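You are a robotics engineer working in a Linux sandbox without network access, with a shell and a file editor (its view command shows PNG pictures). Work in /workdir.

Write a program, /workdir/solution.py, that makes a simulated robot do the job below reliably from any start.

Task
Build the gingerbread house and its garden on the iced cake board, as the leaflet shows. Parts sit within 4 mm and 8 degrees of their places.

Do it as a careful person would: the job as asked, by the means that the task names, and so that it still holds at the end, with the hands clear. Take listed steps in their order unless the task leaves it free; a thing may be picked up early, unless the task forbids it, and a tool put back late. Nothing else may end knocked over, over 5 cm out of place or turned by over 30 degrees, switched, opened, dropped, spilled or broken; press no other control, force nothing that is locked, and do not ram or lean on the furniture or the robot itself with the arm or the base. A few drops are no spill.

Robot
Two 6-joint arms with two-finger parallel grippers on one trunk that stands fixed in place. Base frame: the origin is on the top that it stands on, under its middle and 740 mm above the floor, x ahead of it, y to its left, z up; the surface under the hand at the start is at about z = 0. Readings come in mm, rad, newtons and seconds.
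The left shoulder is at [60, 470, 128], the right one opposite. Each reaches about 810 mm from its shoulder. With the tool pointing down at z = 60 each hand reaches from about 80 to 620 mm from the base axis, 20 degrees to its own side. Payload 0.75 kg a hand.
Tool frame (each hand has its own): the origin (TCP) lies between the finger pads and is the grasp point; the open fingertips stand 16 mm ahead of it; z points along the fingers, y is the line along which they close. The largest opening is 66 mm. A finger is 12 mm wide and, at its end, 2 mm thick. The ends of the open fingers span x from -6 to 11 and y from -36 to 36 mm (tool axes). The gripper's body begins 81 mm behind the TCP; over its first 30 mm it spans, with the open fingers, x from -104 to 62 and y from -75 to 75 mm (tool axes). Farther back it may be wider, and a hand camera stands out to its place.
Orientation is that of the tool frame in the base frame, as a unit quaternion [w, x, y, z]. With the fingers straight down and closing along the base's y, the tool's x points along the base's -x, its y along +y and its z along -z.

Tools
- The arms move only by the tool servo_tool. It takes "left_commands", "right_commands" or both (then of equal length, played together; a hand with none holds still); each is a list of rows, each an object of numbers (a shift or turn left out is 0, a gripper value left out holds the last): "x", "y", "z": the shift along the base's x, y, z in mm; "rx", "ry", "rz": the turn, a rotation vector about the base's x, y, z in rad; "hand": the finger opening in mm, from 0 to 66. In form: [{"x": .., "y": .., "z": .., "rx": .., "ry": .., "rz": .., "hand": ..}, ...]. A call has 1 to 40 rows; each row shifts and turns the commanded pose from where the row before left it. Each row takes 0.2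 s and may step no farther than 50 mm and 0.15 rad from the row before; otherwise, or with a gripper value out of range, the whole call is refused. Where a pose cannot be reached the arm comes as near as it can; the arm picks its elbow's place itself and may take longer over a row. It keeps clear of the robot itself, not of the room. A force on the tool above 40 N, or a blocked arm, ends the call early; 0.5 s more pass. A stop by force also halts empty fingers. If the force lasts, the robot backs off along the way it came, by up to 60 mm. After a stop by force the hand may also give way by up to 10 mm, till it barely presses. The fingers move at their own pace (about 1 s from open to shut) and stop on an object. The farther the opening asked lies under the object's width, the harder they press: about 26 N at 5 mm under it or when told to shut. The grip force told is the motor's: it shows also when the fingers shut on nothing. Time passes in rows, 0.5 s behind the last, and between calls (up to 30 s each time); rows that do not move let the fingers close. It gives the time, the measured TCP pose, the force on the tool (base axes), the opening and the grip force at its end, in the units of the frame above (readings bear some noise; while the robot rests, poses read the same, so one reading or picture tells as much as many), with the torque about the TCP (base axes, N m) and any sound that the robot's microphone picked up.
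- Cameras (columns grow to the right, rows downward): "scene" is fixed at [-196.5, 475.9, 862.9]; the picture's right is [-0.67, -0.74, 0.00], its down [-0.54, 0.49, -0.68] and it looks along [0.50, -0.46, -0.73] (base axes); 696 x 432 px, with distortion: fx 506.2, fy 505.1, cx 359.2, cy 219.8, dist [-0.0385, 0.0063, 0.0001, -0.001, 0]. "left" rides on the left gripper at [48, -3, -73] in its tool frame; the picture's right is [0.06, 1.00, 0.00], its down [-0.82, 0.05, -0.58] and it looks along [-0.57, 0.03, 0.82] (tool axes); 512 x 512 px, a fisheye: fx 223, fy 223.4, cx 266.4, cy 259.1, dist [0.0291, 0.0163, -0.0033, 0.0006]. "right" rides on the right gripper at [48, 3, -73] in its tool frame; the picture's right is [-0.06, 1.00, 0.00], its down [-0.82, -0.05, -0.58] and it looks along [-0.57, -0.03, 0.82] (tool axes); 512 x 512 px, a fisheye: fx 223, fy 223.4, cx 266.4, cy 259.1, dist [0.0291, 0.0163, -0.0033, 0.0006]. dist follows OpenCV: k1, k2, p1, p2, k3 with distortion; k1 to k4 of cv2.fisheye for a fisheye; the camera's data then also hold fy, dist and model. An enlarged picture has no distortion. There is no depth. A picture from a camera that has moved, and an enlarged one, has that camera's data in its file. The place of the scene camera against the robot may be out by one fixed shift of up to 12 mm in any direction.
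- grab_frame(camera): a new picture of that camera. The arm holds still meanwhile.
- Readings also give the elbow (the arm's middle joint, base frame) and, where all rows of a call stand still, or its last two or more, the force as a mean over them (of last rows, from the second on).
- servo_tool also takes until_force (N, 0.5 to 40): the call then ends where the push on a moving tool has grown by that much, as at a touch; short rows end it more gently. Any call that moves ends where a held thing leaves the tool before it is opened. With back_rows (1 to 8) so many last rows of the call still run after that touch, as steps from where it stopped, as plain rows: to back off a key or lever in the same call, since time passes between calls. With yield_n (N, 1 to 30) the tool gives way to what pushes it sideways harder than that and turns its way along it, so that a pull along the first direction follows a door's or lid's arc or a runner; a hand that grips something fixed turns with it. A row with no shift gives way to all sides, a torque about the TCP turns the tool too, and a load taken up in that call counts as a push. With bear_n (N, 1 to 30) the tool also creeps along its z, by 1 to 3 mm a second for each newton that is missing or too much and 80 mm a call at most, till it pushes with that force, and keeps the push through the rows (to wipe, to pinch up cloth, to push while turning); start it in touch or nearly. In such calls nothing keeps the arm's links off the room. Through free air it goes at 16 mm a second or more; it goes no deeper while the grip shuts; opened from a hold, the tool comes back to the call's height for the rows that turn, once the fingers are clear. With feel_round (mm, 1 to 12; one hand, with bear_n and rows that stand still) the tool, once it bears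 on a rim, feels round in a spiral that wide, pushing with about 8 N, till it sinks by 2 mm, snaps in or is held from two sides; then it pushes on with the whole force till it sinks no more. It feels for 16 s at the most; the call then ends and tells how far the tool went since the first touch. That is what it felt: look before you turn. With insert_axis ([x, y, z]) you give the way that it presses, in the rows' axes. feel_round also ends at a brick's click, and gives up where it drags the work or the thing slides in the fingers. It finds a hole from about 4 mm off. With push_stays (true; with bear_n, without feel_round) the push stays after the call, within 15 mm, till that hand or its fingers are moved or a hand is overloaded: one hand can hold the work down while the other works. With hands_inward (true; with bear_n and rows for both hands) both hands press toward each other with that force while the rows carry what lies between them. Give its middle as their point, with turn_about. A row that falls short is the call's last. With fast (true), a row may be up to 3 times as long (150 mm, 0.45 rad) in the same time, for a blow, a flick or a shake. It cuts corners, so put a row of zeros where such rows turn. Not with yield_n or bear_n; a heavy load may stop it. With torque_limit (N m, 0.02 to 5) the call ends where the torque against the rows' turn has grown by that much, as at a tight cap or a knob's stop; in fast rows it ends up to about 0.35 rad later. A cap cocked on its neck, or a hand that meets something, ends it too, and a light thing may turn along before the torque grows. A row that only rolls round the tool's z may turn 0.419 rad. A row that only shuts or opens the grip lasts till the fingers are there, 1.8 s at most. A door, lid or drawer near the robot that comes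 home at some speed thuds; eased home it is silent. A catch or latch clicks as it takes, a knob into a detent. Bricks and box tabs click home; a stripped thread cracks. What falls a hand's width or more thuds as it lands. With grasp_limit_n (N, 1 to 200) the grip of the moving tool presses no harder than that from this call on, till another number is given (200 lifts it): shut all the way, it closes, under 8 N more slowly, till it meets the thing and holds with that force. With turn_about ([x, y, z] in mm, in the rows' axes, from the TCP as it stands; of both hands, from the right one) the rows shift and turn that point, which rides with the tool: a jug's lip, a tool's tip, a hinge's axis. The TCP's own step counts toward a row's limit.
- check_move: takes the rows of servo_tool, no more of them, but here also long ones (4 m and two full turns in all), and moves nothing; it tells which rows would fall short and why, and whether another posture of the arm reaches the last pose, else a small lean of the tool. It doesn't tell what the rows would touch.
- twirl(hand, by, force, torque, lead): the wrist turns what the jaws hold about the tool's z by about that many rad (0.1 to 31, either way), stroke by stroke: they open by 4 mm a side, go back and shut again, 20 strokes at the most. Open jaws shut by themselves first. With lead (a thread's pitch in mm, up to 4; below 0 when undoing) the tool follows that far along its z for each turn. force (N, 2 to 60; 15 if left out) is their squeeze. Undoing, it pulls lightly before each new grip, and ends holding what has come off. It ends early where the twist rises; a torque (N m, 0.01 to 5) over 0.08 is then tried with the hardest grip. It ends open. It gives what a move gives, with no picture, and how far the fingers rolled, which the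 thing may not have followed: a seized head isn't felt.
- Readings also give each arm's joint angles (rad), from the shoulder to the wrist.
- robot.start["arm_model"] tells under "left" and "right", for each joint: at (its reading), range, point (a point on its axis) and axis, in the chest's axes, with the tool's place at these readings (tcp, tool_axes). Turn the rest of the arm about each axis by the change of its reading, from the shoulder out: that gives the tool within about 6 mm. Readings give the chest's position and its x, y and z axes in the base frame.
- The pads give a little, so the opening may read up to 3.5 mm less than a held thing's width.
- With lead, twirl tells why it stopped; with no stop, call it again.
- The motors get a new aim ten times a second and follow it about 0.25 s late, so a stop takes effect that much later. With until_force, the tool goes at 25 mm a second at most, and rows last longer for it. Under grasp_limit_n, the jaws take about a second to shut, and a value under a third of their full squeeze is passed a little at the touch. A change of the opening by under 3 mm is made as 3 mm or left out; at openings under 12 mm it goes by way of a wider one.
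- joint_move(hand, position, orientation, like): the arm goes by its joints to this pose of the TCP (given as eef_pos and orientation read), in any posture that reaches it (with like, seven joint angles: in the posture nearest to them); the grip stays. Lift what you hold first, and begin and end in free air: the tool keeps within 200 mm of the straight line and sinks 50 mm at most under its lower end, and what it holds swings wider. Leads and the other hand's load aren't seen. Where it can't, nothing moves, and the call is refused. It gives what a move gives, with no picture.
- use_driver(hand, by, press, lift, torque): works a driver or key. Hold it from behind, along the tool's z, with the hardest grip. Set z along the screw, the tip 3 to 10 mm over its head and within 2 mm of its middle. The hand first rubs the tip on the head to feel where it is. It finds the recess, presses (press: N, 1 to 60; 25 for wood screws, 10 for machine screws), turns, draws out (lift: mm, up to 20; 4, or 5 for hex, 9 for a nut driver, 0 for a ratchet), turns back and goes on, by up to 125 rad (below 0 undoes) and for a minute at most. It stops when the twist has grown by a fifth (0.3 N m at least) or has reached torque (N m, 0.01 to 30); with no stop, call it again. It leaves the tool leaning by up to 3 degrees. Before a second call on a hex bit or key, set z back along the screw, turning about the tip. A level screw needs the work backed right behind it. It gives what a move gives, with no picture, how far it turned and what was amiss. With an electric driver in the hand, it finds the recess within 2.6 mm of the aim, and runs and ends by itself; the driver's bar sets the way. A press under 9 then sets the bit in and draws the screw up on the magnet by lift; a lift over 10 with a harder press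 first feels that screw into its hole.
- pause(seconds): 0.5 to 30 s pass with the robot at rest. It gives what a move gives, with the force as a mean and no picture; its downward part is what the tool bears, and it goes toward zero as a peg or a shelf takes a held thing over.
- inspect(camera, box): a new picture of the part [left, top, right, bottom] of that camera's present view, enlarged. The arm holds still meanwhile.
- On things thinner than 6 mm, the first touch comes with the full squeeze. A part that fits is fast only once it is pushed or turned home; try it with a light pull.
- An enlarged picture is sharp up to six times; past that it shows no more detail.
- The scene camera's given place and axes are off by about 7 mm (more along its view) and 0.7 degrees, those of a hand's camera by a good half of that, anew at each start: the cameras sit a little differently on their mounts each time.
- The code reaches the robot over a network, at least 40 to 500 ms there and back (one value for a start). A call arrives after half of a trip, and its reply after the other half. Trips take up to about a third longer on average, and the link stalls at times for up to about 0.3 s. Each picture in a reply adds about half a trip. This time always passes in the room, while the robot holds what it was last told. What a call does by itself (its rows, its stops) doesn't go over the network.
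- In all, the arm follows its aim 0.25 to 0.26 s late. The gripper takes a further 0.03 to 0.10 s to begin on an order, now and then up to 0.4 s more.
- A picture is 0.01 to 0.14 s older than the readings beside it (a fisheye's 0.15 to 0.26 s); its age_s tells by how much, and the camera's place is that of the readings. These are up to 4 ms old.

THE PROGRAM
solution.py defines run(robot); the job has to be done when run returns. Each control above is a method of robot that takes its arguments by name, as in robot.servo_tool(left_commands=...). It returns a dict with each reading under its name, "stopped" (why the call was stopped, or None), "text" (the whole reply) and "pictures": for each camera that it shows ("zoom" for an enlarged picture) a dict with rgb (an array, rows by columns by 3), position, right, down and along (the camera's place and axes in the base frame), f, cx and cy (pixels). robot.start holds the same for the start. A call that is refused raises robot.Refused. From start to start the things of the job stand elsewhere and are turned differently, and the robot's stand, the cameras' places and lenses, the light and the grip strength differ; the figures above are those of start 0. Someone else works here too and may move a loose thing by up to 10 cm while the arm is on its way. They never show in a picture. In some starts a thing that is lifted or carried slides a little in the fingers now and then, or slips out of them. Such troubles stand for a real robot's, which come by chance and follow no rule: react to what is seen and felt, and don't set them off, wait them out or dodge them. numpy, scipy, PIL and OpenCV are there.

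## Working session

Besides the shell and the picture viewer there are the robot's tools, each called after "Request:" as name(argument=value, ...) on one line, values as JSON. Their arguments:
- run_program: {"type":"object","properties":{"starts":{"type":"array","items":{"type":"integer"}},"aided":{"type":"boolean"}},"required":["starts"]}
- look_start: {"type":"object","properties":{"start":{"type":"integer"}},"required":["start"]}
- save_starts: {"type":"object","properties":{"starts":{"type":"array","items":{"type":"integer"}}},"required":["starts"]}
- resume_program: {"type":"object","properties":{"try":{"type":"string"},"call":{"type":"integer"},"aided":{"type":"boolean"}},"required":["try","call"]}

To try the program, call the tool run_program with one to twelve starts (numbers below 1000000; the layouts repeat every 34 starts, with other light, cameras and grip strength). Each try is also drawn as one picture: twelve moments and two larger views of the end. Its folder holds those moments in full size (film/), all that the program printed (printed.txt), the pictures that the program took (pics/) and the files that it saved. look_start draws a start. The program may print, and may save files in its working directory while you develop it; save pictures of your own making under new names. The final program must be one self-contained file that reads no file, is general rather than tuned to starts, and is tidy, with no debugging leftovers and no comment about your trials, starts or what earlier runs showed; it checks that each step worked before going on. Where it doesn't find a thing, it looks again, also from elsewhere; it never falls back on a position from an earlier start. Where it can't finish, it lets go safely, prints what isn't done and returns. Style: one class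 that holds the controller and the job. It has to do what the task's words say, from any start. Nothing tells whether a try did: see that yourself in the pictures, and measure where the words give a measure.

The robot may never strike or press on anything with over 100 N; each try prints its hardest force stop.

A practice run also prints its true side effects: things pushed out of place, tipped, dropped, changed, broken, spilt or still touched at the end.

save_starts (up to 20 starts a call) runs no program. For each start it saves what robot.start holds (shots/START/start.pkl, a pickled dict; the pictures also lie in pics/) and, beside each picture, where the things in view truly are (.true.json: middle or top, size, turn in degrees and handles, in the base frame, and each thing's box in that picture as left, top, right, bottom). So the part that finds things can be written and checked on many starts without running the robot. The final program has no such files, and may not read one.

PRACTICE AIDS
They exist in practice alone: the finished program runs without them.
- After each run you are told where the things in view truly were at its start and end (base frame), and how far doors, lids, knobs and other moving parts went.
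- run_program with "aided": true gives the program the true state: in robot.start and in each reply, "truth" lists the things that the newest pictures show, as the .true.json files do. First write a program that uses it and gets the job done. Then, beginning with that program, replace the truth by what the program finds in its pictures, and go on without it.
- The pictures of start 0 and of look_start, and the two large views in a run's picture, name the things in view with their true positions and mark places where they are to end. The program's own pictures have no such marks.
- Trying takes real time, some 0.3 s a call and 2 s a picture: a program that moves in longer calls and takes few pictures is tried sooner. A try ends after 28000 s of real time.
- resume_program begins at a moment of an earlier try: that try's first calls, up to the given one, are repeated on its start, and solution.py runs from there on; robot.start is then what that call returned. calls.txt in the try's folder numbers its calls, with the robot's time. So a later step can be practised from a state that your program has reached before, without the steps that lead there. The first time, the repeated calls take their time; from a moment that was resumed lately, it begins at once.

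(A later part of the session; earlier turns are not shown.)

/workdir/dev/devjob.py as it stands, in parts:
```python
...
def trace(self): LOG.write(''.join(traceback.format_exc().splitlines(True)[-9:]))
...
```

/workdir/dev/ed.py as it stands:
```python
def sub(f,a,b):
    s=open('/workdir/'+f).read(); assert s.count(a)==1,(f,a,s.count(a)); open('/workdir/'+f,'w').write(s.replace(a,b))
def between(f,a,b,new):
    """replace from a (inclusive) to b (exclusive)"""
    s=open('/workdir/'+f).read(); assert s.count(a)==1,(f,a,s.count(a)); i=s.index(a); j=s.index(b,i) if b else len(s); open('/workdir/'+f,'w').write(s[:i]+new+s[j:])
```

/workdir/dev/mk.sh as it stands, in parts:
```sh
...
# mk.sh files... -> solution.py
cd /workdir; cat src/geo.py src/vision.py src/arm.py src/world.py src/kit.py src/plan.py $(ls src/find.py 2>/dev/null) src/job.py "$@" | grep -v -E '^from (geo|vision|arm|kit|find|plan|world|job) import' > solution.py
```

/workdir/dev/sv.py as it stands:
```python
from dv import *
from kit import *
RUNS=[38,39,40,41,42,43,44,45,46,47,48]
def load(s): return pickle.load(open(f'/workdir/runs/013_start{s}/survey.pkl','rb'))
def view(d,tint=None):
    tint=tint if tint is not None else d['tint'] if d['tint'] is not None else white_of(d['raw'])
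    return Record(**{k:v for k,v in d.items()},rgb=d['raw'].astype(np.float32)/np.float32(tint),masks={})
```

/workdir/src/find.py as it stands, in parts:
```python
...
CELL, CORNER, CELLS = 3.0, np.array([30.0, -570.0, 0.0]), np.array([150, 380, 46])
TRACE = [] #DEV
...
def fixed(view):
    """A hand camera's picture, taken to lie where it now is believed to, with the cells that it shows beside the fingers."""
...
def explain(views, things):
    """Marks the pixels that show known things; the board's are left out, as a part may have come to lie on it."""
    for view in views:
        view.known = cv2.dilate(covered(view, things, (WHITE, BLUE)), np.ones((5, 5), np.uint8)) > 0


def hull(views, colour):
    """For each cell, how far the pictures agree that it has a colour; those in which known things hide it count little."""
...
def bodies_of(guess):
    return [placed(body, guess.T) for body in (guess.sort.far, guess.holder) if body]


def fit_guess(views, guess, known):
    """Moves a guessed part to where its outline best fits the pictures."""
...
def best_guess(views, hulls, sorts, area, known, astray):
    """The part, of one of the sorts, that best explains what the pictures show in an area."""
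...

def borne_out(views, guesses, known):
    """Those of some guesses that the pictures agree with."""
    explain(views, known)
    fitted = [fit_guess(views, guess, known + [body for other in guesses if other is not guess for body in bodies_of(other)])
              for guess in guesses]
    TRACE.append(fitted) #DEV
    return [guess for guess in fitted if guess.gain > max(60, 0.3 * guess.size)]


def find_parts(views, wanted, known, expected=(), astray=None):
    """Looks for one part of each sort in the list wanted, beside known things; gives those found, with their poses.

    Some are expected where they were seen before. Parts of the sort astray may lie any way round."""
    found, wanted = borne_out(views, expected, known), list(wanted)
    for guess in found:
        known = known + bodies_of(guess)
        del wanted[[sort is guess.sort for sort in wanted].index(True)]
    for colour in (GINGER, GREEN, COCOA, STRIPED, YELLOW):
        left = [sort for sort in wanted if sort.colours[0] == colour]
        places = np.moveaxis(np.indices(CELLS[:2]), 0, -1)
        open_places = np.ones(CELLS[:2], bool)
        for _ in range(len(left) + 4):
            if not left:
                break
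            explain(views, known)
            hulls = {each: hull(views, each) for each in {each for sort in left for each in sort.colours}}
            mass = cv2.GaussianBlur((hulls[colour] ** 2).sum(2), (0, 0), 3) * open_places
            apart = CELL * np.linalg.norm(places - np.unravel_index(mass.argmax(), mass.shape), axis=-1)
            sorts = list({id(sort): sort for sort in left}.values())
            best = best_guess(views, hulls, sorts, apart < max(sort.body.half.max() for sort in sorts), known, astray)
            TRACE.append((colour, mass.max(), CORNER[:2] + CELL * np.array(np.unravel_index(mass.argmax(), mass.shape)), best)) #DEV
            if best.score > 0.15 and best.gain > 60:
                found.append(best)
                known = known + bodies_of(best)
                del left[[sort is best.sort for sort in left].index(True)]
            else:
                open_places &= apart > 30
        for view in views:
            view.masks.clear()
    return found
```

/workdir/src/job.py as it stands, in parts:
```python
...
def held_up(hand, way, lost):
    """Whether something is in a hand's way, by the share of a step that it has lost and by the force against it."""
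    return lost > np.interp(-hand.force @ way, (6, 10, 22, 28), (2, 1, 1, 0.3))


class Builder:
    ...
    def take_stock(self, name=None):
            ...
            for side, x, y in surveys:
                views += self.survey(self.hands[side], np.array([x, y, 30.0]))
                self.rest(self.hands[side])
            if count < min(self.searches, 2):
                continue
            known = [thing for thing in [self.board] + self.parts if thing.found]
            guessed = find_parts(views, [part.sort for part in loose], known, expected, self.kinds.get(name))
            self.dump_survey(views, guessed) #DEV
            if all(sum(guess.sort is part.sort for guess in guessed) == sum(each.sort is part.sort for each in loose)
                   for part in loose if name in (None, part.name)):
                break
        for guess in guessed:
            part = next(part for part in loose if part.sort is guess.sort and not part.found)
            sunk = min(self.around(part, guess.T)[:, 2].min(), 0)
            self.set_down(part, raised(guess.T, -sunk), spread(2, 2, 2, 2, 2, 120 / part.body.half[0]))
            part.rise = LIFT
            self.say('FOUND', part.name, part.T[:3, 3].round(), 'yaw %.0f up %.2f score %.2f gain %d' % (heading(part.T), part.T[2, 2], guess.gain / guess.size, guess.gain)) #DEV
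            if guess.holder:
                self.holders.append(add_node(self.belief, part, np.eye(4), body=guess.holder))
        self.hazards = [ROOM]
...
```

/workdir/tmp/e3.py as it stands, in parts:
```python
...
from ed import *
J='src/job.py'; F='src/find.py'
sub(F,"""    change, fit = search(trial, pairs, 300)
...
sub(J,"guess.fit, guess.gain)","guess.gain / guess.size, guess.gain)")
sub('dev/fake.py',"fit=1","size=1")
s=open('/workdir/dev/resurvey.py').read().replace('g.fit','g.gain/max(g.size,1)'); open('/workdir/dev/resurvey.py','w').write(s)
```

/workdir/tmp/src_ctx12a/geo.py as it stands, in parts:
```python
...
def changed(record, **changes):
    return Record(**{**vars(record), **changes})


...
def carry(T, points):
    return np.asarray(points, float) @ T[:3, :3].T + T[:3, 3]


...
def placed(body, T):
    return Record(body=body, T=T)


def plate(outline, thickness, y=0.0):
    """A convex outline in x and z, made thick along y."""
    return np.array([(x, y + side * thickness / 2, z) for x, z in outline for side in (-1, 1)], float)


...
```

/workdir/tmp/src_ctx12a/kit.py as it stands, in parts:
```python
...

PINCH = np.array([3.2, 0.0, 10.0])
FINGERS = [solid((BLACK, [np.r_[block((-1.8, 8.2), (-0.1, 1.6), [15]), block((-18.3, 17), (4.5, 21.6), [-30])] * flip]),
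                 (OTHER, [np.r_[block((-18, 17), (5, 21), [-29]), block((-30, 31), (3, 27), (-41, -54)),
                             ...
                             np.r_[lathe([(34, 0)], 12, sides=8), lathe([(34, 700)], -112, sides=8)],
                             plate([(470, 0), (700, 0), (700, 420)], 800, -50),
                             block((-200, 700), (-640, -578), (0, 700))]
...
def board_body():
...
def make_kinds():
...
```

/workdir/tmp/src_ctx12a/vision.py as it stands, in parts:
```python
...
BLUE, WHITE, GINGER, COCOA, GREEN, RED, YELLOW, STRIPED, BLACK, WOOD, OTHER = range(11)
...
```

```bash
cd /workdir; cat > dev/trace.py <<'E'
"""trace.py pkl... : the finder's trace for small parts"""
from sv import *
from find import *
import find
K=make_kinds(); nm={id(v):k for k,v in K.items()}
for a in sys.argv[1:]:
    D=pickle.load(open(a,'rb')); V=[fixed(view(d)) for d in D['views']]
    known=[placed(board_body() if k=='board' else K[k].body,T) for k,T,f in D['things'] if f]
    find.TRACE.clear(); F=find_parts(V,[K[k] for k,T,f in D['things'] if not f],known)
    print(a.split('/')[-2:],len(F))
    for c,m,at,b in find.TRACE[1:]:
        if c in (COCOA,YELLOW) or b.gain<0.3*b.size: print('  ',c,'mass %.2f'%m,at,nm[id(b.sort)],b.T[:3,3].round(),'up %.2f s%.2f g%d sh%.2f'%(b.T[2,2],b.score,b.gain,b.gain/max(b.size,1)))
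E
cd dev; R=/workdir/runs/020_start; (python3 trace.py ${R}105/survey74.pkl ${R}106/survey139.pkl ${R}104/survey78.pkl > ../tmp/r1.txt 2>&1 & python3 trace.py ${R}107/survey76.pkl ${R}105/survey353.pkl /workdir/runs/018_start81/survey78.pkl > ../tmp/r2.txt 2>&1; wait); cat ../tmp/r1.txt ../tmp/r2.txt; grep -l 'chimney \[ 159' ../runs/020*/log.txt
```

```text
['020_start105', 'survey74.pkl'] 17
   3 mass 2.11 [ 219. -207.] door [ 220. -206.    9.] up 1.00 s0.79 g403 sh0.34
   3 mass 0.95 [429. 159.] chimney [474. 181.  17.] up 0.96 s0.23 g103 sh0.13
   6 mass 0.53 [ 288. -396.] lollipop [ 291. -394.   14.] up 1.00 s0.60 g168 sh0.13
['020_start106', 'survey139.pkl'] 17
   3 mass 6.03 [ 210. -180.] door [ 210. -155.   13.] up 0.03 s0.72 g2617 sh0.50
   3 mass 2.97 [ 477. -132.] chimney [ 479. -132.   17.] up 0.99 s0.48 g170 sh0.12
   6 mass 0.68 [ 285. -396.] lollipop [ 286. -395.   12.] up 1.00 s0.83 g383 sh0.20
['020_start104', 'survey78.pkl'] 17
   3 mass 3.77 [ 165. -213.] chimney [ 159. -212.    6.] up 0.96 s1.04 g1564 sh0.57
   3 mass 3.29 [ 213. -207.] door [ 213. -206.    9.] up 1.00 s0.88 g537 sh0.47
   6 mass 0.67 [ 282. -396.] lollipop [ 283. -395.   14.] up 1.00 s0.85 g252 sh0.20
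['020_start107', 'survey76.pkl'] 17
   3 mass 2.93 [ 216. -207.] door [ 218. -206.    8.] up 1.00 s0.87 g526 sh0.43
   3 mass 2.52 [ 123. -168.] chimney [ 113. -167.   -1.] up 1.00 s1.08 g1208 sh0.56
   6 mass 0.56 [ 285. -396.] lollipop [ 287. -397.   13.] up 1.00 s0.83 g203 sh0.15
['020_start105', 'survey353.pkl'] 15
   3 mass 2.42 [ 219. -207.] door [ 221. -205.    9.] up 1.00 s0.85 g446 sh0.38
   3 mass 0.81 [477.  39.] chimney [499.  26.  18.] up 0.98 s0.28 g364 sh0.22
   6 mass 0.53 [ 288. -396.] lollipop [ 292. -395.   13.] up 1.00 s0.67 g163 sh0.12
['018_start81', 'survey78.pkl'] 17
   3 mass 3.28 [ 216. -204.] door [ 217. -201.   10.] up 1.00 s0.89 g609 sh0.47
   3 mass 2.33 [ 159. -234.] chimney [ 149. -229.   -2.] up 1.00 s1.06 g1747 sh0.55
   6 mass 0.65 [ 288. -390.] lollipop [ 289. -390.   12.] up 1.00 s0.87 g240 sh0.18
../runs/020_start104/log.txt
```

```bash
cd /workdir/dev; python3 svshow.py /workdir/runs/020_start105/survey74.pkl 249 -267 28 45 8; cp ../tmp/sv.png ../tmp/sv_a.png; python3 svshow.py /workdir/runs/020_start104/survey78.pkl 159 -212 22 35 4; python3 -c "
import cv2,numpy as np
cv2.imwrite('/workdir/tmp/sv_b.png',np.vstack([cv2.imread('/workdir/tmp/sv_a.png'),cv2.imread('/workdir/tmp/sv.png')]))"
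```

```text
(no output)
```

View /workdir/tmp/sv_b.png

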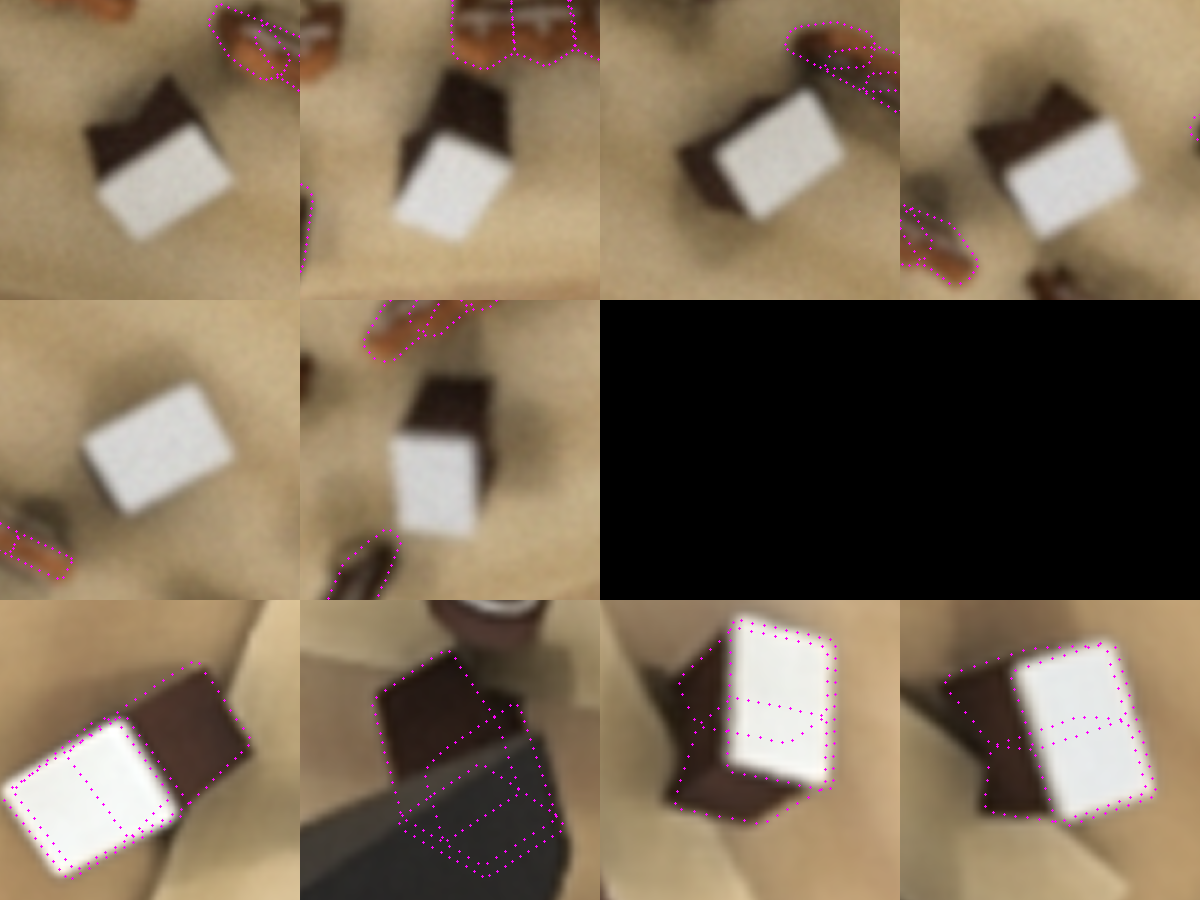

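```bash
cd /workdir; cat > tmp/e4.py <<'E'
import sys; sys.path.insert(0,'/workdir/dev')
from ed import *
J='src/job.py'; F='src/find.py'
between(F,"def borne_out(",None,'''def borne_out(views, guesses, known):
    """Those of some guesses that the pictures agree with."""
    explain(views, known)
    fitted = [fit_guess(views, guess, known + [body for other in guesses if other is not guess for body in bodies_of(other)])
              for guess in guesses]
    TRACE.append(fitted) #DEV
    return [changed(guess, sure=True) for guess in fitted if guess.gain > max(60, 0.3 * guess.size)]


def missing(wanted, found):
    """The sorts in the list wanted that no part is found for."""
    return [sort for k, sort in enumerate(wanted)
            if sum(each is sort for each in wanted[:k]) >= sum(guess.sort is sort for guess in found)]


def find_parts(views, wanted, known, expected=(), astray=None):
    """Looks for one part of each sort in the list wanted, beside known things; gives those found, with their poses.

    Some are expected where they were seen before. Parts of the sort astray may lie any way round."""
    found, doubtful = borne_out(views, expected, known), []
    places = np.moveaxis(np.indices(CELLS[:2]), 0, -1)
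    for colour in (GINGER, GREEN, COCOA, STRIPED, YELLOW):
        open_places = np.ones(CELLS[:2], bool)
        for _ in range(sum(sort.colours[0] == colour for sort in missing(wanted, found)) + 6):
            sorts = list({id(sort): sort for sort in missing(wanted, found) if sort.colours[0] == colour}.values())
            if not sorts:
                break
            things = known + [body for guess in found for body in bodies_of(guess)]
            explain(views, things)
            hulls = {each: hull(views, each) for each in {each for sort in sorts for each in sort.colours}}
            mass = cv2.GaussianBlur((hulls[colour] ** 2).sum(2), (0, 0), 3) * open_places
            apart = CELL * np.linalg.norm(places - np.unravel_index(mass.argmax(), mass.shape), axis=-1)
            best = best_guess(views, hulls, sorts, apart < max(sort.body.half.max() for sort in sorts), things, astray)
            TRACE.append((colour, mass.max(), CORNER[:2] + CELL * np.array(np.unravel_index(mass.argmax(), mass.shape)), best)) #DEV
            likely = best.score > 0.15 and best.gain > 60 and carry(best.T, best.sort.centre)[0] < LEAFLET_FOOT
            best.sure = likely and (best.score > 0.5 or best.gain > 1000)
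            if best.sure:
                found.append(best)
            else:
                open_places &= apart > 30
                doubtful += [best] if likely else []
        for view in views:
            view.masks.clear()
    for guess in sorted(doubtful, key=lambda guess: -guess.gain):
        found += [guess] if any(sort is guess.sort for sort in missing(wanted, found)) else []
    return found
''')
sub('src/kit.py',"plate([(470, 0), (700, 0), (700, 420)], 800, -50)","plate([(LEAFLET_FOOT, 0), (700, 0), (700, 420)], 800, -50)")
sub('src/kit.py',"PINCH = np.array([3.2, 0.0, 10.0])\n","PINCH, LEAFLET_FOOT = np.array([3.2, 0.0, 10.0]), 470.0\n")
sub(J,"""            if all(sum(guess.sort is part.sort for guess in guessed) == sum(each.sort is part.sort for each in loose)
                   for part in loose if name in (None, part.name)):
                break
""","""            if not missing([part.sort for part in loose if name in (None, part.name)], [each for each in guessed if each.sure]):
                break
""")
sub('dev/fake.py',"size=1","size=1,sure=True")
E
python3 tmp/e4.py; cd dev; R=/workdir/runs/020_start; (python3 trace.py ${R}105/survey74.pkl ${R}106/survey139.pkl ${R}104/survey651.pkl > ../tmp/r1.txt 2>&1 & python3 trace.py ${R}107/survey463.pkl ${R}105/survey353.pkl ${R}105/survey509.pkl > ../tmp/r2.txt 2>&1; wait); cat ../tmp/r1.txt ../tmp/r2.txt
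```

```text
['020_start105', 'survey74.pkl'] 17
   3 mass 2.11 [ 219. -207.] door [ 220. -206.    9.] up 1.00 s0.79 g403 sh0.34
   3 mass 0.95 [429. 159.] chimney [474. 181.  17.] up 0.96 s0.23 g103 sh0.13
   3 mass 0.66 [ 252. -270.] chimney [ 248. -268.   13.] up 1.00 s0.91 g1702 sh0.51
   6 mass 0.53 [ 288. -396.] lollipop [ 291. -394.   14.] up 1.00 s0.60 g168 sh0.13
['020_start106', 'survey139.pkl'] 17
   3 mass 6.03 [ 210. -180.] door [ 210. -155.   13.] up 0.03 s0.72 g2617 sh0.50
   3 mass 2.97 [ 477. -132.] chimney [ 479. -132.   17.] up 0.99 s0.48 g170 sh0.12
   3 mass 1.61 [477. -45.] chimney [480. -69.   8.] up 1.00 s0.50 g64 sh0.06
   3 mass 1.34 [444. -45.] chimney [458. -48.  13.] up -0.03 s0.40 g137 sh0.10
   3 mass 1.27 [ 207. -255.] chimney [ 203. -256.   12.] up 1.00 s1.07 g3523 sh0.54
   6 mass 0.68 [ 285. -396.] lollipop [ 286. -395.   12.] up 1.00 s0.83 g383 sh0.20
['020_start104', 'survey651.pkl'] 15
   2 mass 1.31 [477. -84.] fence [451. -92.  10.] up 1.00 s0.00 g-294 sh-0.40
   2 mass 1.20 [ 381. -126.] fence [362. -86.  12.] up -0.05 s0.34 g696 sh0.29
   2 mass 0.86 [447. -87.] fence [409. -61.   1.] up -0.05 s0.04 g-31 sh-0.02
   2 mass 0.84 [ 450. -159.] fence [ 426. -173.   10.] up 1.00 s0.00 g-909 sh-0.40
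   3 mass 3.96 [ 162. -213.] chimney [ 159. -213.    7.] up 0.96 s1.09 g3132 sh0.55
   3 mass 3.43 [ 210. -207.] door [ 212. -206.   10.] up 1.00 s0.93 g953 sh0.45
   6 mass 0.35 [ 198. -414.] lollipop [ 190. -358.   11.] up -0.03 s0.52 g-185 sh-0.04
   6 mass 0.01 [ 195. -384.] lollipop [ 190. -358.   11.] up -0.03 s0.52 g-185 sh-0.04
   6 mass 0.01 [ 183. -441.] lollipop [ 190. -358.   11.] up -0.03 s0.52 g-185 sh-0.04
   6 mass 0.00 [ 168. -411.] lollipop [ 190. -358.   11.] up -0.03 s0.52 g-185 sh-0.04
   6 mass 0.00 [ 225. -399.] lollipop [ 147. -405.   15.] up 0.03 s0.79 g-218 sh-0.05
   6 mass 0.00 [ 216. -441.] lollipop [ 147. -405.   16.] up -0.01 s0.78 g-215 sh-0.05
   6 mass 0.00 [ 198. -354.] lollipop [ 200. -319.   10.] up 1.00 s0.25 g-820 sh-0.34
['020_start107', 'survey463.pkl'] 15
   3 mass 3.52 [ 477. -132.] chimney [ 480. -139.    5.] up 1.00 s0.40 g546 sh0.16
   3 mass 3.17 [ 219. -207.] door [ 220. -207.    9.] up 1.00 s0.93 g855 sh0.43
   3 mass 2.19 [ 126. -165.] chimney [ 115. -166.   -0.] up 1.00 s1.12 g3112 sh0.56
   6 mass 0.01 [237. -24.] lollipop [189.  41.  11.] up 0.06 s0.47 g-83 sh-0.05
   6 mass 0.00 [267. -21.] lollipop [241. -44.  12.] up -0.01 s0.53 g274 sh0.19
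['020_start105', 'survey353.pkl'] 15
   3 mass 2.42 [ 219. -207.] door [ 221. -205.    9.] up 1.00 s0.85 g446 sh0.38
   3 mass 0.81 [477.  39.] chimney [499.  26.  18.] up 0.98 s0.28 g364 sh0.22
   3 mass 0.64 [ 252. -270.] chimney [ 249. -267.   12.] up 1.00 s0.92 g1716 sh0.52
   6 mass 0.53 [ 288. -396.] lollipop [ 292. -395.   13.] up 1.00 s0.67 g163 sh0.12
['020_start105', 'survey509.pkl'] 14
   3 mass 2.28 [ 219. -207.] door [ 222. -206.    8.] up 1.00 s0.80 g394 sh0.34
   3 mass 0.86 [459.   3.] chimney [489.   9.  -1.] up 0.98 s0.23 g268 sh0.10
   3 mass 0.64 [ 252. -270.] chimney [ 248. -269.   10.] up 1.00 s0.90 g1697 sh0.52
   6 mass 0.55 [ 288. -396.] lollipop [ 290. -395.   12.] up 1.00 s0.64 g173 sh0.14
```

```bash
cd /workdir; python3 - <<'E'
import sys; sys.path.insert(0,'/workdir/dev')
from ed import *
sub('src/find.py',"open_places = np.ones(CELLS[:2], bool)","open_places = CORNER[0] + CELL * places[..., 0] < LEAFLET_FOOT - 18")
E
dev/opt.sh "LIMIT=5000; ONLY=None"; (timeout 280 python3 dev/fake.py 5 270 2>&1 | tail -5) & (cd dev; R=/workdir/runs/018_start; timeout 270 python3 surveys.py ${R}68/survey82.pkl ${R}69/survey73.pkl ${R}72/survey74.pkl ${R}75/survey77.pkl ${R}79/survey74.pkl ${R}80/survey74.pkl ${R}81/survey78.pkl ${R}87/survey75.pkl 2>&1 | tail -9); wait
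```

```text
The house and its garden are built.
17 placed 987 calls 243 pics 82 s 247 MB
68 82 17/17 27s chimney ? [ 249. -241.   28.] yaw-114 up1.00 g1763; lollipop ? [ 294. -444.   47.] yaw103 up1.00 g166
69 73 17/17 28s roof 7mm 2deg up1.00 g11671; doorway gable 7mm 0deg up1.00 g3952; pointed tree 7mm -9deg up1.00 g1209; door 4mm 9deg up1.00 g601; chimney ? [ 148. -196.   18.] yaw176 up1.00 g1782; cane 8mm -2deg up1.00 g388; lollipop ? [ 291. -392.   46.] yaw89 up1.00 g244
72 74 17/17 26s door 2mm 10deg up1.00 g546; chimney ? [ 204. -256.   29.] yaw37 up1.00 g1787; lollipop ? [ 286. -396.   46.] yaw96 up1.00 g236
75 77 17/17 27s chimney ? [ 161. -151.   23.] yaw107 up0.97 g1646; door 2mm 13deg up1.00 g432; lollipop ? [ 288. -395.   46.] yaw96 up1.00 g152
79 74 17/17 27s chimney ? [ 124. -153.   17.] yaw-82 up1.00 g1007
80 74 17/17 27s roof 7mm 1deg up0.99 g10876; chimney ? [ 119. -220.   17.] yaw89 up1.00 g1493; lollipop ? [ 278. -444.   47.] yaw89 up1.00 g238
81 78 17/17 28s roof 8mm 1deg up1.00 g11218; window gable 7mm 0deg up1.00 g5214; doorway gable 7mm 1deg up1.00 g4076; wall 8mm 1deg up1.00 g3417; chimney 4mm -4deg up1.00 g1747; cane 8mm 6deg up1.00 g392
87 75 17/17 27s roof 8mm -0deg up1.00 g12677; wall 7mm -1deg up1.00 g3796; window gable 8mm 0deg up1.00 g4321; doorway gable 10mm -0deg up1.00 g5474; wall 9mm -1deg up1.00 g3611; chimney ? [ 121. -259.   18.] yaw-110 up1.00 g1755; lollipop ? [ 285. -445.   47.] yaw88 up1.00 g223
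```

Request:
run_program(starts=[138,139,141,144,146,150,152,154], aided=true)

```text
start 138: the program ran to its end; ended at 2218 s after 1116 calls; force stops 0; side effects: none; picture: runs/021_start138/film.png
truly, at the start (base frame, mm): iced cake board middle [263.0, 14.0, 15.0], turned 86.0 degrees; doorway gable middle [425.0, 392.0, 64.0], turned -90.0 degrees; gingerbread wall middle [360.0, 392.0, 40.0], turned -90.0 degrees; gingerbread roof middle [237.0, 357.0, 22.0], turned 91.0 degrees; window gable middle [425.0, 248.0, 64.0], turned -90.0 degrees; gingerbread wall middle [360.0, 248.0, 40.0], turned -90.0 degrees; gingerbread roof middle [120.0, 271.0, 12.0], turned -85.0 degrees; split-top tree biscuit middle [360.0, -205.0, 41.0], turned -90.0 degrees; pointed tree biscuit middle [425.0, -205.0, 46.0], turned -90.0 degrees; gingerbread fence middle [285.0, -208.0, 27.0], turned -90.0 degrees; candy cane middle [360.0, -397.0, 46.0], turned -90.0 degrees; split-top tree biscuit middle [360.0, -295.0, 41.0], turned -90.0 degrees; pointed tree biscuit middle [425.0, -295.0, 46.0], turned -90.0 degrees; gingerbread fence middle [285.0, -303.0, 27.0], turned -90.0 degrees; candy cane middle [425.0, -397.0, 46.0], turned -90.0 degrees; chocolate door biscuit middle [215.0, -205.0, 32.0], turned -90.0 degrees
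truly, at the end (base frame, mm): iced cake board middle [264.0, 15.0, 15.0], turned 86.0 degrees; doorway gable middle [259.0, 16.0, 68.0], turned -94.0 degrees; gingerbread wall middle [216.0, -22.0, 44.0], turned 176.0 degrees; gingerbread roof middle [216.0, -21.0, 100.0], turned -4.0 degrees; window gable middle [179.0, 22.0, 68.0], turned -94.0 degrees; gingerbread wall middle [222.0, 58.0, 44.0], turned -4.0 degrees; gingerbread roof middle [221.0, 59.0, 100.0], turned 176.0 degrees; split-top tree biscuit middle [221.0, 119.0, 45.0], turned -4.0 degrees; pointed tree biscuit middle [205.0, -84.0, 50.0], turned -95.0 degrees; gingerbread fence middle [367.0, 87.0, 31.0], turned 86.0 degrees; candy cane middle [358.0, -31.0, 50.0], turned -95.0 degrees; split-top tree biscuit middle [206.0, -84.0, 45.0], turned 176.0 degrees; pointed tree biscuit middle [221.0, 118.0, 50.0], turned -96.0 degrees; gingerbread fence middle [356.0, -71.0, 31.0], turned -94.0 degrees; candy cane middle [364.0, 47.0, 50.0], turned 86.0 degrees; chocolate door biscuit middle [288.0, -8.0, 36.0], turned 176.0 degrees
The house and its garden are built.
17 placed 1116 calls 273 pics 2232 s 402 MB

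start 139: the program ran to its end; ended at 2311 s after 1174 calls; force stops 0; side effects: none; picture: runs/021_start139/film.png
truly, at the start (base frame, mm): iced cake board middle [302.0, 8.0, 15.0], turned -86.0 degrees; doorway gable middle [433.0, 395.0, 64.0], turned -90.0 degrees; gingerbread wall middle [368.0, 396.0, 40.0], turned -90.0 degrees; gingerbread roof middle [253.0, 397.0, 22.0], turned -90.0 degrees; window gable middle [432.0, 251.0, 64.0], turned -90.0 degrees; gingerbread wall middle [367.0, 252.0, 40.0], turned -90.0 degrees; gingerbread roof middle [254.0, 239.0, 22.0], turned -27.0 degrees; split-top tree biscuit middle [360.0, -205.0, 41.0], turned -90.0 degrees; pointed tree biscuit middle [425.0, -205.0, 46.0], turned -90.0 degrees; gingerbread fence middle [285.0, -208.0, 27.0], turned -90.0 degrees; candy cane middle [360.0, -397.0, 46.0], turned -90.0 degrees; split-top tree biscuit middle [360.0, -295.0, 41.0], turned -90.0 degrees; pointed tree biscuit middle [425.0, -295.0, 46.0], turned -90.0 degrees; gingerbread fence middle [285.0, -303.0, 27.0], turned -90.0 degrees; candy cane middle [425.0, -397.0, 46.0], turned -90.0 degrees; chocolate door biscuit middle [215.0, -205.0, 32.0], turned -90.0 degrees
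truly, at the end (base frame, mm): iced cake board middle [302.0, 8.0, 15.0], turned -86.0 degrees; doorway gable middle [307.0, 8.0, 68.0], turned 94.0 degrees; gingerbread wall middle [345.0, 50.0, 44.0], turned -176.0 degrees; gingerbread roof middle [350.0, -29.0, 100.0], turned 4.0 degrees; window gable middle [387.0, 13.0, 68.0], turned -86.0 degrees; gingerbread wall middle [350.0, -30.0, 44.0], turned -176.0 degrees; gingerbread roof middle [344.0, 51.0, 100.0], turned -176.0 degrees; split-top tree biscuit middle [346.0, 112.0, 45.0], turned 4.0 degrees; pointed tree biscuit middle [359.0, -90.0, 50.0], turned 94.0 degrees; gingerbread fence middle [210.0, -78.0, 31.0], turned 94.0 degrees; candy cane middle [202.0, 40.0, 50.0], turned 94.0 degrees; split-top tree biscuit middle [359.0, -90.0, 45.0], turned -176.0 degrees; pointed tree biscuit middle [347.0, 112.0, 50.0], turned 93.0 degrees; gingerbread fence middle [199.0, 82.0, 31.0], turned 94.0 degrees; candy cane middle [207.0, -37.0, 50.0], turned -86.0 degrees; chocolate door biscuit middle [276.0, 27.0, 36.0], turned 4.0 degrees
The house and its garden are built.
17 placed 1174 calls 271 pics 2304 s 449 MB

start 141: the program ran to its end; ended at 2697 s after 1203 calls; force stops 0; side effects: none; picture: runs/021_start141/film.png
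truly, at the start (base frame, mm): iced cake board middle [310.0, 10.0, 15.0], turned -90.0 degrees; doorway gable middle [425.0, 392.0, 64.0], turned -90.0 degrees; gingerbread wall middle [360.0, 392.0, 40.0], turned -90.0 degrees; gingerbread roof middle [209.0, 358.0, 22.0], turned 144.0 degrees; window gable middle [425.0, 248.0, 64.0], turned -90.0 degrees; gingerbread wall middle [360.0, 248.0, 40.0], turned -90.0 degrees; gingerbread roof middle [123.0, 164.0, 17.0], turned -100.0 degrees; split-top tree biscuit middle [368.0, -209.0, 41.0], turned -91.0 degrees; pointed tree biscuit middle [433.0, -210.0, 46.0], turned -91.0 degrees; gingerbread fence middle [292.0, -211.0, 27.0], turned -91.0 degrees; candy cane middle [365.0, -400.0, 46.0], turned -91.0 degrees; split-top tree biscuit middle [367.0, -299.0, 41.0], turned -91.0 degrees; pointed tree biscuit middle [432.0, -300.0, 46.0], turned -91.0 degrees; gingerbread fence middle [291.0, -306.0, 27.0], turned -91.0 degrees; candy cane middle [430.0, -401.0, 46.0], turned -91.0 degrees; chocolate door biscuit middle [223.0, -207.0, 32.0], turned -91.0 degrees
truly, at the end (base frame, mm): iced cake board middle [310.0, 10.0, 15.0], turned -90.0 degrees; doorway gable middle [316.0, 9.0, 68.0], turned 90.0 degrees; gingerbread wall middle [355.0, 49.0, 44.0], turned -180.0 degrees; gingerbread roof middle [356.0, 49.0, 100.0], turned -180.0 degrees; window gable middle [395.0, 9.0, 68.0], turned -90.0 degrees; gingerbread wall middle [355.0, -31.0, 44.0], turned -180.0 degrees; gingerbread roof middle [356.0, -31.0, 100.0], turned 0.0 degrees; split-top tree biscuit middle [361.0, 111.0, 45.0], turned 180.0 degrees; pointed tree biscuit middle [362.0, 110.0, 50.0], turned -89.0 degrees; gingerbread fence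 middle [213.0, -70.0, 31.0], turned 90.0 degrees; candy cane middle [212.0, -29.0, 50.0], turned -91.0 degrees; split-top tree biscuit middle [361.0, -92.0, 45.0], turned 0.0 degrees; pointed tree biscuit middle [361.0, -91.0, 50.0], turned 90.0 degrees; gingerbread fence middle [213.0, 91.0, 31.0], turned 90.0 degrees; candy cane middle [212.0, 49.0, 50.0], turned 90.0 degrees; chocolate door biscuit middle [286.0, 31.0, 36.0], turned 0.0 degrees
split-top tree: the split-top tree does not sit in its place
The house and its garden are built.
17 placed 1203 calls 281 pics 2611 s 382 MB

start 144: the program ran to its end; ended at 2222 s after 1259 calls; force stops 0; side effects: none; picture: runs/021_start144/film.png
truly, at the start (base frame, mm): iced cake board middle [310.0, 10.0, 15.0], turned -90.0 degrees; doorway gable middle [427.0, 389.0, 64.0], turned -92.0 degrees; gingerbread wall middle [363.0, 391.0, 40.0], turned -92.0 degrees; gingerbread roof middle [218.0, 360.0, 22.0], turned 147.0 degrees; window gable middle [423.0, 245.0, 64.0], turned -92.0 degrees; gingerbread wall middle [358.0, 247.0, 40.0], turned -92.0 degrees; gingerbread roof middle [246.0, 211.0, 22.0], turned 2.0 degrees; split-top tree biscuit middle [360.0, -205.0, 41.0], turned -88.0 degrees; pointed tree biscuit middle [425.0, -202.0, 46.0], turned -88.0 degrees; gingerbread fence middle [285.0, -211.0, 27.0], turned -88.0 degrees; candy cane middle [367.0, -396.0, 46.0], turned -88.0 degrees; split-top tree biscuit middle [363.0, -295.0, 41.0], turned -88.0 degrees; pointed tree biscuit middle [428.0, -292.0, 46.0], turned -88.0 degrees; gingerbread fence middle [289.0, -306.0, 27.0], turned -88.0 degrees; candy cane middle [432.0, -394.0, 46.0], turned -88.0 degrees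; chocolate door biscuit middle [215.0, -211.0, 32.0], turned -88.0 degrees
truly, at the end (base frame, mm): iced cake board middle [310.0, 10.0, 15.0], turned -90.0 degrees; doorway gable middle [315.0, 10.0, 68.0], turned -90.0 degrees; gingerbread wall middle [355.0, 49.0, 44.0], turned 0.0 degrees; gingerbread roof middle [355.0, 50.0, 100.0], turned -180.0 degrees; window gable middle [395.0, 10.0, 68.0], turned 90.0 degrees; gingerbread wall middle [355.0, -31.0, 44.0], turned 0.0 degrees; gingerbread roof middle [355.0, -30.0, 100.0], turned 0.0 degrees; split-top tree biscuit middle [361.0, 111.0, 45.0], turned 0.0 degrees; pointed tree biscuit middle [362.0, 111.0, 50.0], turned -90.0 degrees; gingerbread fence middle [213.0, -69.0, 31.0], turned 90.0 degrees; candy cane middle [213.0, 49.0, 50.0], turned 90.0 degrees; split-top tree biscuit middle [360.0, -92.0, 45.0], turned 180.0 degrees; pointed tree biscuit middle [359.0, -92.0, 50.0], turned 90.0 degrees; gingerbread fence middle [212.0, 91.0, 31.0], turned 90.0 degrees; candy cane middle [212.0, -28.0, 50.0], turned -90.0 degrees; chocolate door biscuit middle [286.0, 32.0, 36.0], turned 0.0 degrees
The house and its garden are built.
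17 placed 1259 calls 279 pics 2301 s 431 MB

start 146: the program ran to its end; ended at 2207 s after 1236 calls; force stops 0; side effects: none; picture: runs/021_start146/film.png
truly, at the start (base frame, mm): iced cake board middle [298.0, 0.0, 15.0], turned -89.0 degrees; doorway gable middle [425.0, 392.0, 64.0], turned -90.0 degrees; gingerbread wall middle [360.0, 392.0, 40.0], turned -90.0 degrees; gingerbread roof middle [245.0, 392.0, 22.0], turned -90.0 degrees; window gable middle [425.0, 248.0, 64.0], turned -90.0 degrees; gingerbread wall middle [360.0, 248.0, 40.0], turned -90.0 degrees; gingerbread roof middle [184.0, 253.0, 22.0], turned 28.0 degrees; split-top tree biscuit middle [360.0, -205.0, 41.0], turned -90.0 degrees; pointed tree biscuit middle [425.0, -205.0, 46.0], turned -90.0 degrees; gingerbread fence middle [285.0, -208.0, 27.0], turned -90.0 degrees; candy cane middle [360.0, -397.0, 46.0], turned -90.0 degrees; split-top tree biscuit middle [360.0, -295.0, 41.0], turned -90.0 degrees; pointed tree biscuit middle [425.0, -295.0, 46.0], turned -90.0 degrees; gingerbread fence middle [285.0, -303.0, 27.0], turned -90.0 degrees; candy cane middle [425.0, -397.0, 46.0], turned -90.0 degrees; chocolate door biscuit middle [215.0, -205.0, 32.0], turned -90.0 degrees
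truly, at the end (base frame, mm): iced cake board middle [298.0, 1.0, 15.0], turned -89.0 degrees; doorway gable middle [303.0, 1.0, 68.0], turned 91.0 degrees; gingerbread wall middle [344.0, -37.0, 44.0], turned -179.0 degrees; gingerbread roof middle [344.0, -38.0, 100.0], turned 1.0 degrees; window gable middle [383.0, 3.0, 68.0], turned 91.0 degrees; gingerbread wall middle [343.0, 41.0, 44.0], turned -179.0 degrees; gingerbread roof middle [342.0, 42.0, 99.0], turned -179.0 degrees; split-top tree biscuit middle [346.0, 104.0, 45.0], turned -178.0 degrees; pointed tree biscuit middle [347.0, 104.0, 50.0], turned -88.0 degrees; gingerbread fence middle [202.0, -80.0, 31.0], turned -89.0 degrees; candy cane middle [199.0, 38.0, 50.0], turned 91.0 degrees; split-top tree biscuit middle [350.0, -99.0, 45.0], turned 1.0 degrees; pointed tree biscuit middle [350.0, -98.0, 50.0], turned -89.0 degrees; gingerbread fence middle [199.0, 79.0, 31.0], turned 91.0 degrees; candy cane middle [201.0, -39.0, 50.0], turned -88.0 degrees; chocolate door biscuit middle [273.0, 22.0, 36.0], turned 1.0 degrees
The house and its garden are built.
17 placed 1236 calls 281 pics 2268 s 422 MB

start 150: the program ran to its end; ended at 3925 s after 2292 calls; force stops 0; side effects: none; picture: runs/021_start150/film.png
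truly, at the start (base frame, mm): iced cake board middle [300.0, 4.0, 15.0], turned -92.0 degrees; doorway gable middle [425.0, 392.0, 64.0], turned -90.0 degrees; gingerbread wall middle [360.0, 392.0, 40.0], turned -90.0 degrees; gingerbread roof middle [271.0, 404.0, 22.0], turned 25.0 degrees; window gable middle [425.0, 248.0, 64.0], turned -90.0 degrees; gingerbread wall middle [360.0, 248.0, 40.0], turned -90.0 degrees; gingerbread roof middle [267.0, 247.0, 22.0], turned 40.0 degrees; split-top tree biscuit middle [360.0, -205.0, 41.0], turned -90.0 degrees; pointed tree biscuit middle [425.0, -205.0, 46.0], turned -90.0 degrees; gingerbread fence middle [285.0, -208.0, 27.0], turned -90.0 degrees; candy cane middle [360.0, -397.0, 46.0], turned -90.0 degrees; split-top tree biscuit middle [360.0, -295.0, 41.0], turned -90.0 degrees; pointed tree biscuit middle [425.0, -295.0, 46.0], turned -90.0 degrees; gingerbread fence middle [285.0, -303.0, 27.0], turned -90.0 degrees; candy cane middle [425.0, -397.0, 46.0], turned -90.0 degrees; chocolate door biscuit middle [215.0, -205.0, 32.0], turned -90.0 degrees
truly, at the end (base frame, mm): iced cake board middle [309.0, 4.0, 15.0], turned -95.0 degrees; doorway gable middle [257.0, 3.0, 26.0], turned 79.0 degrees; gingerbread wall middle [360.0, 392.0, 40.0], turned -90.0 degrees; gingerbread roof middle [271.0, 404.0, 22.0], turned 25.0 degrees; window gable middle [436.0, -22.0, 24.0], turned -99.0 degrees; gingerbread wall middle [129.0, 81.0, 30.0], turned -180.0 degrees; gingerbread roof middle [267.0, 247.0, 22.0], turned 40.0 degrees; split-top tree biscuit middle [360.0, -205.0, 41.0], turned -90.0 degrees; pointed tree biscuit middle [425.0, -205.0, 46.0], turned -90.0 degrees; gingerbread fence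 middle [285.0, -208.0, 27.0], turned -90.0 degrees; candy cane middle [360.0, -397.0, 46.0], turned -90.0 degrees; split-top tree biscuit middle [360.0, -295.0, 41.0], turned -90.0 degrees; pointed tree biscuit middle [425.0, -295.0, 46.0], turned -90.0 degrees; gingerbread fence middle [285.0, -303.0, 27.0], turned -90.0 degrees; candy cane middle [425.0, -397.0, 46.0], turned -90.0 degrees; chocolate door biscuit middle [215.0, -205.0, 32.0], turned -90.0 degrees
wall: the wall does not go in
wall: the wall does not go in
wall: the wall does not go in
wall: the wall does not go in
wall: the wall does not go in
wall: the wall does not go in
Not in place: wall, wall, door, roof, roof, chimney, split-top tree, split-top tree, pointed tree, pointed tree, fence, fence, lollipop, cane, cane.
2 placed 2292 calls 444 pics 3926 s 411 MB

start 152: the program ran to its end; ended at 1955 s after 1101 calls; force stops 0; side effects: none; picture: runs/021_start152/film.png
truly, at the start (base frame, mm): iced cake board middle [274.0, 18.0, 15.0], turned 5.0 degrees; doorway gable middle [425.0, 392.0, 64.0], turned -90.0 degrees; gingerbread wall middle [360.0, 392.0, 40.0], turned -90.0 degrees; gingerbread roof middle [245.0, 414.0, 22.0], turned -113.0 degrees; window gable middle [425.0, 248.0, 64.0], turned -90.0 degrees; gingerbread wall middle [360.0, 248.0, 40.0], turned -90.0 degrees; gingerbread roof middle [269.0, 260.0, 22.0], turned -147.0 degrees; split-top tree biscuit middle [360.0, -205.0, 41.0], turned -90.0 degrees; pointed tree biscuit middle [425.0, -205.0, 46.0], turned -90.0 degrees; gingerbread fence middle [285.0, -208.0, 27.0], turned -90.0 degrees; candy cane middle [360.0, -397.0, 46.0], turned -90.0 degrees; split-top tree biscuit middle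 [360.0, -295.0, 41.0], turned -90.0 degrees; pointed tree biscuit middle [425.0, -295.0, 46.0], turned -90.0 degrees; gingerbread fence middle [285.0, -303.0, 27.0], turned -90.0 degrees; candy cane middle [425.0, -397.0, 46.0], turned -90.0 degrees; chocolate door biscuit middle [215.0, -205.0, 32.0], turned -90.0 degrees
truly, at the end (base frame, mm): iced cake board middle [275.0, 19.0, 15.0], turned 5.0 degrees; doorway gable middle [275.0, 24.0, 68.0], turned -174.0 degrees; gingerbread wall middle [310.0, 67.0, 44.0], turned 95.0 degrees; gingerbread roof middle [231.0, 60.0, 100.0], turned -84.0 degrees; window gable middle [267.0, 103.0, 68.0], turned -174.0 degrees; gingerbread wall middle [231.0, 59.0, 44.0], turned 96.0 degrees; gingerbread roof middle [310.0, 68.0, 100.0], turned 96.0 degrees; split-top tree biscuit middle [169.0, 58.0, 45.0], turned 95.0 degrees; pointed tree biscuit middle [371.0, 77.0, 50.0], turned -174.0 degrees; gingerbread fence middle [364.0, -72.0, 31.0], turned 5.0 degrees; candy cane middle [246.0, -83.0, 50.0], turned -173.0 degrees; split-top tree biscuit middle [371.0, 78.0, 45.0], turned 95.0 degrees; pointed tree biscuit middle [169.0, 58.0, 50.0], turned -175.0 degrees; gingerbread fence middle [205.0, -87.0, 31.0], turned 5.0 degrees; candy cane middle [323.0, -75.0, 50.0], turned 6.0 degrees; chocolate door biscuit middle [257.0, -8.0, 36.0], turned 95.0 degrees
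The house and its garden are built.
17 placed 1101 calls 266 pics 2081 s 380 MB

start 154: the program ran to its end; ended at 2246 s after 1277 calls; force stops 0; side effects: none; picture: runs/021_start154/film.png
truly, at the start (base frame, mm): iced cake board middle [325.0, 20.0, 15.0], turned -91.0 degrees; doorway gable middle [422.0, 400.0, 64.0], turned -88.0 degrees; gingerbread wall middle [357.0, 397.0, 40.0], turned -88.0 degrees; gingerbread roof middle [264.0, 410.0, 22.0], turned -168.0 degrees; window gable middle [428.0, 256.0, 64.0], turned -88.0 degrees; gingerbread wall middle [363.0, 254.0, 40.0], turned -88.0 degrees; gingerbread roof middle [124.0, 280.0, 18.0], turned -61.0 degrees; split-top tree biscuit middle [358.0, -204.0, 41.0], turned -89.0 degrees; pointed tree biscuit middle [423.0, -203.0, 46.0], turned -89.0 degrees; gingerbread fence middle [283.0, -208.0, 27.0], turned -89.0 degrees; candy cane middle [361.0, -396.0, 46.0], turned -89.0 degrees; split-top tree biscuit middle [359.0, -294.0, 41.0], turned -89.0 degrees; pointed tree biscuit middle [424.0, -293.0, 46.0], turned -89.0 degrees; gingerbread fence middle [284.0, -303.0, 27.0], turned -89.0 degrees; candy cane middle [426.0, -395.0, 46.0], turned -89.0 degrees; chocolate door biscuit middle [213.0, -206.0, 32.0], turned -89.0 degrees
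truly, at the end (base frame, mm): iced cake board middle [325.0, 20.0, 15.0], turned -91.0 degrees; doorway gable middle [331.0, 20.0, 68.0], turned 89.0 degrees; gingerbread wall middle [370.0, -21.0, 44.0], turned 179.0 degrees; gingerbread roof middle [371.0, -20.0, 100.0], turned -1.0 degrees; window gable middle [411.0, 19.0, 68.0], turned -91.0 degrees; gingerbread wall middle [372.0, 59.0, 44.0], turned 179.0 degrees; gingerbread roof middle [372.0, 59.0, 100.0], turned 179.0 degrees; split-top tree biscuit middle [374.0, -83.0, 45.0], turned 0.0 degrees; pointed tree biscuit middle [378.0, 119.0, 50.0], turned -92.0 degrees; gingerbread fence middle [226.0, -58.0, 31.0], turned -91.0 degrees; candy cane middle [228.0, 60.0, 50.0], turned 90.0 degrees; split-top tree biscuit middle [377.0, 120.0, 45.0], turned -1.0 degrees; pointed tree biscuit middle [374.0, -82.0, 50.0], turned 91.0 degrees; gingerbread fence middle [229.0, 102.0, 31.0], turned 89.0 degrees; candy cane middle [227.0, -17.0, 50.0], turned -91.0 degrees; chocolate door biscuit middle [301.0, 42.0, 36.0], turned -1.0 degrees
The house and its garden are built.
17 placed 1277 calls 277 pics 2290 s 432 MB
```

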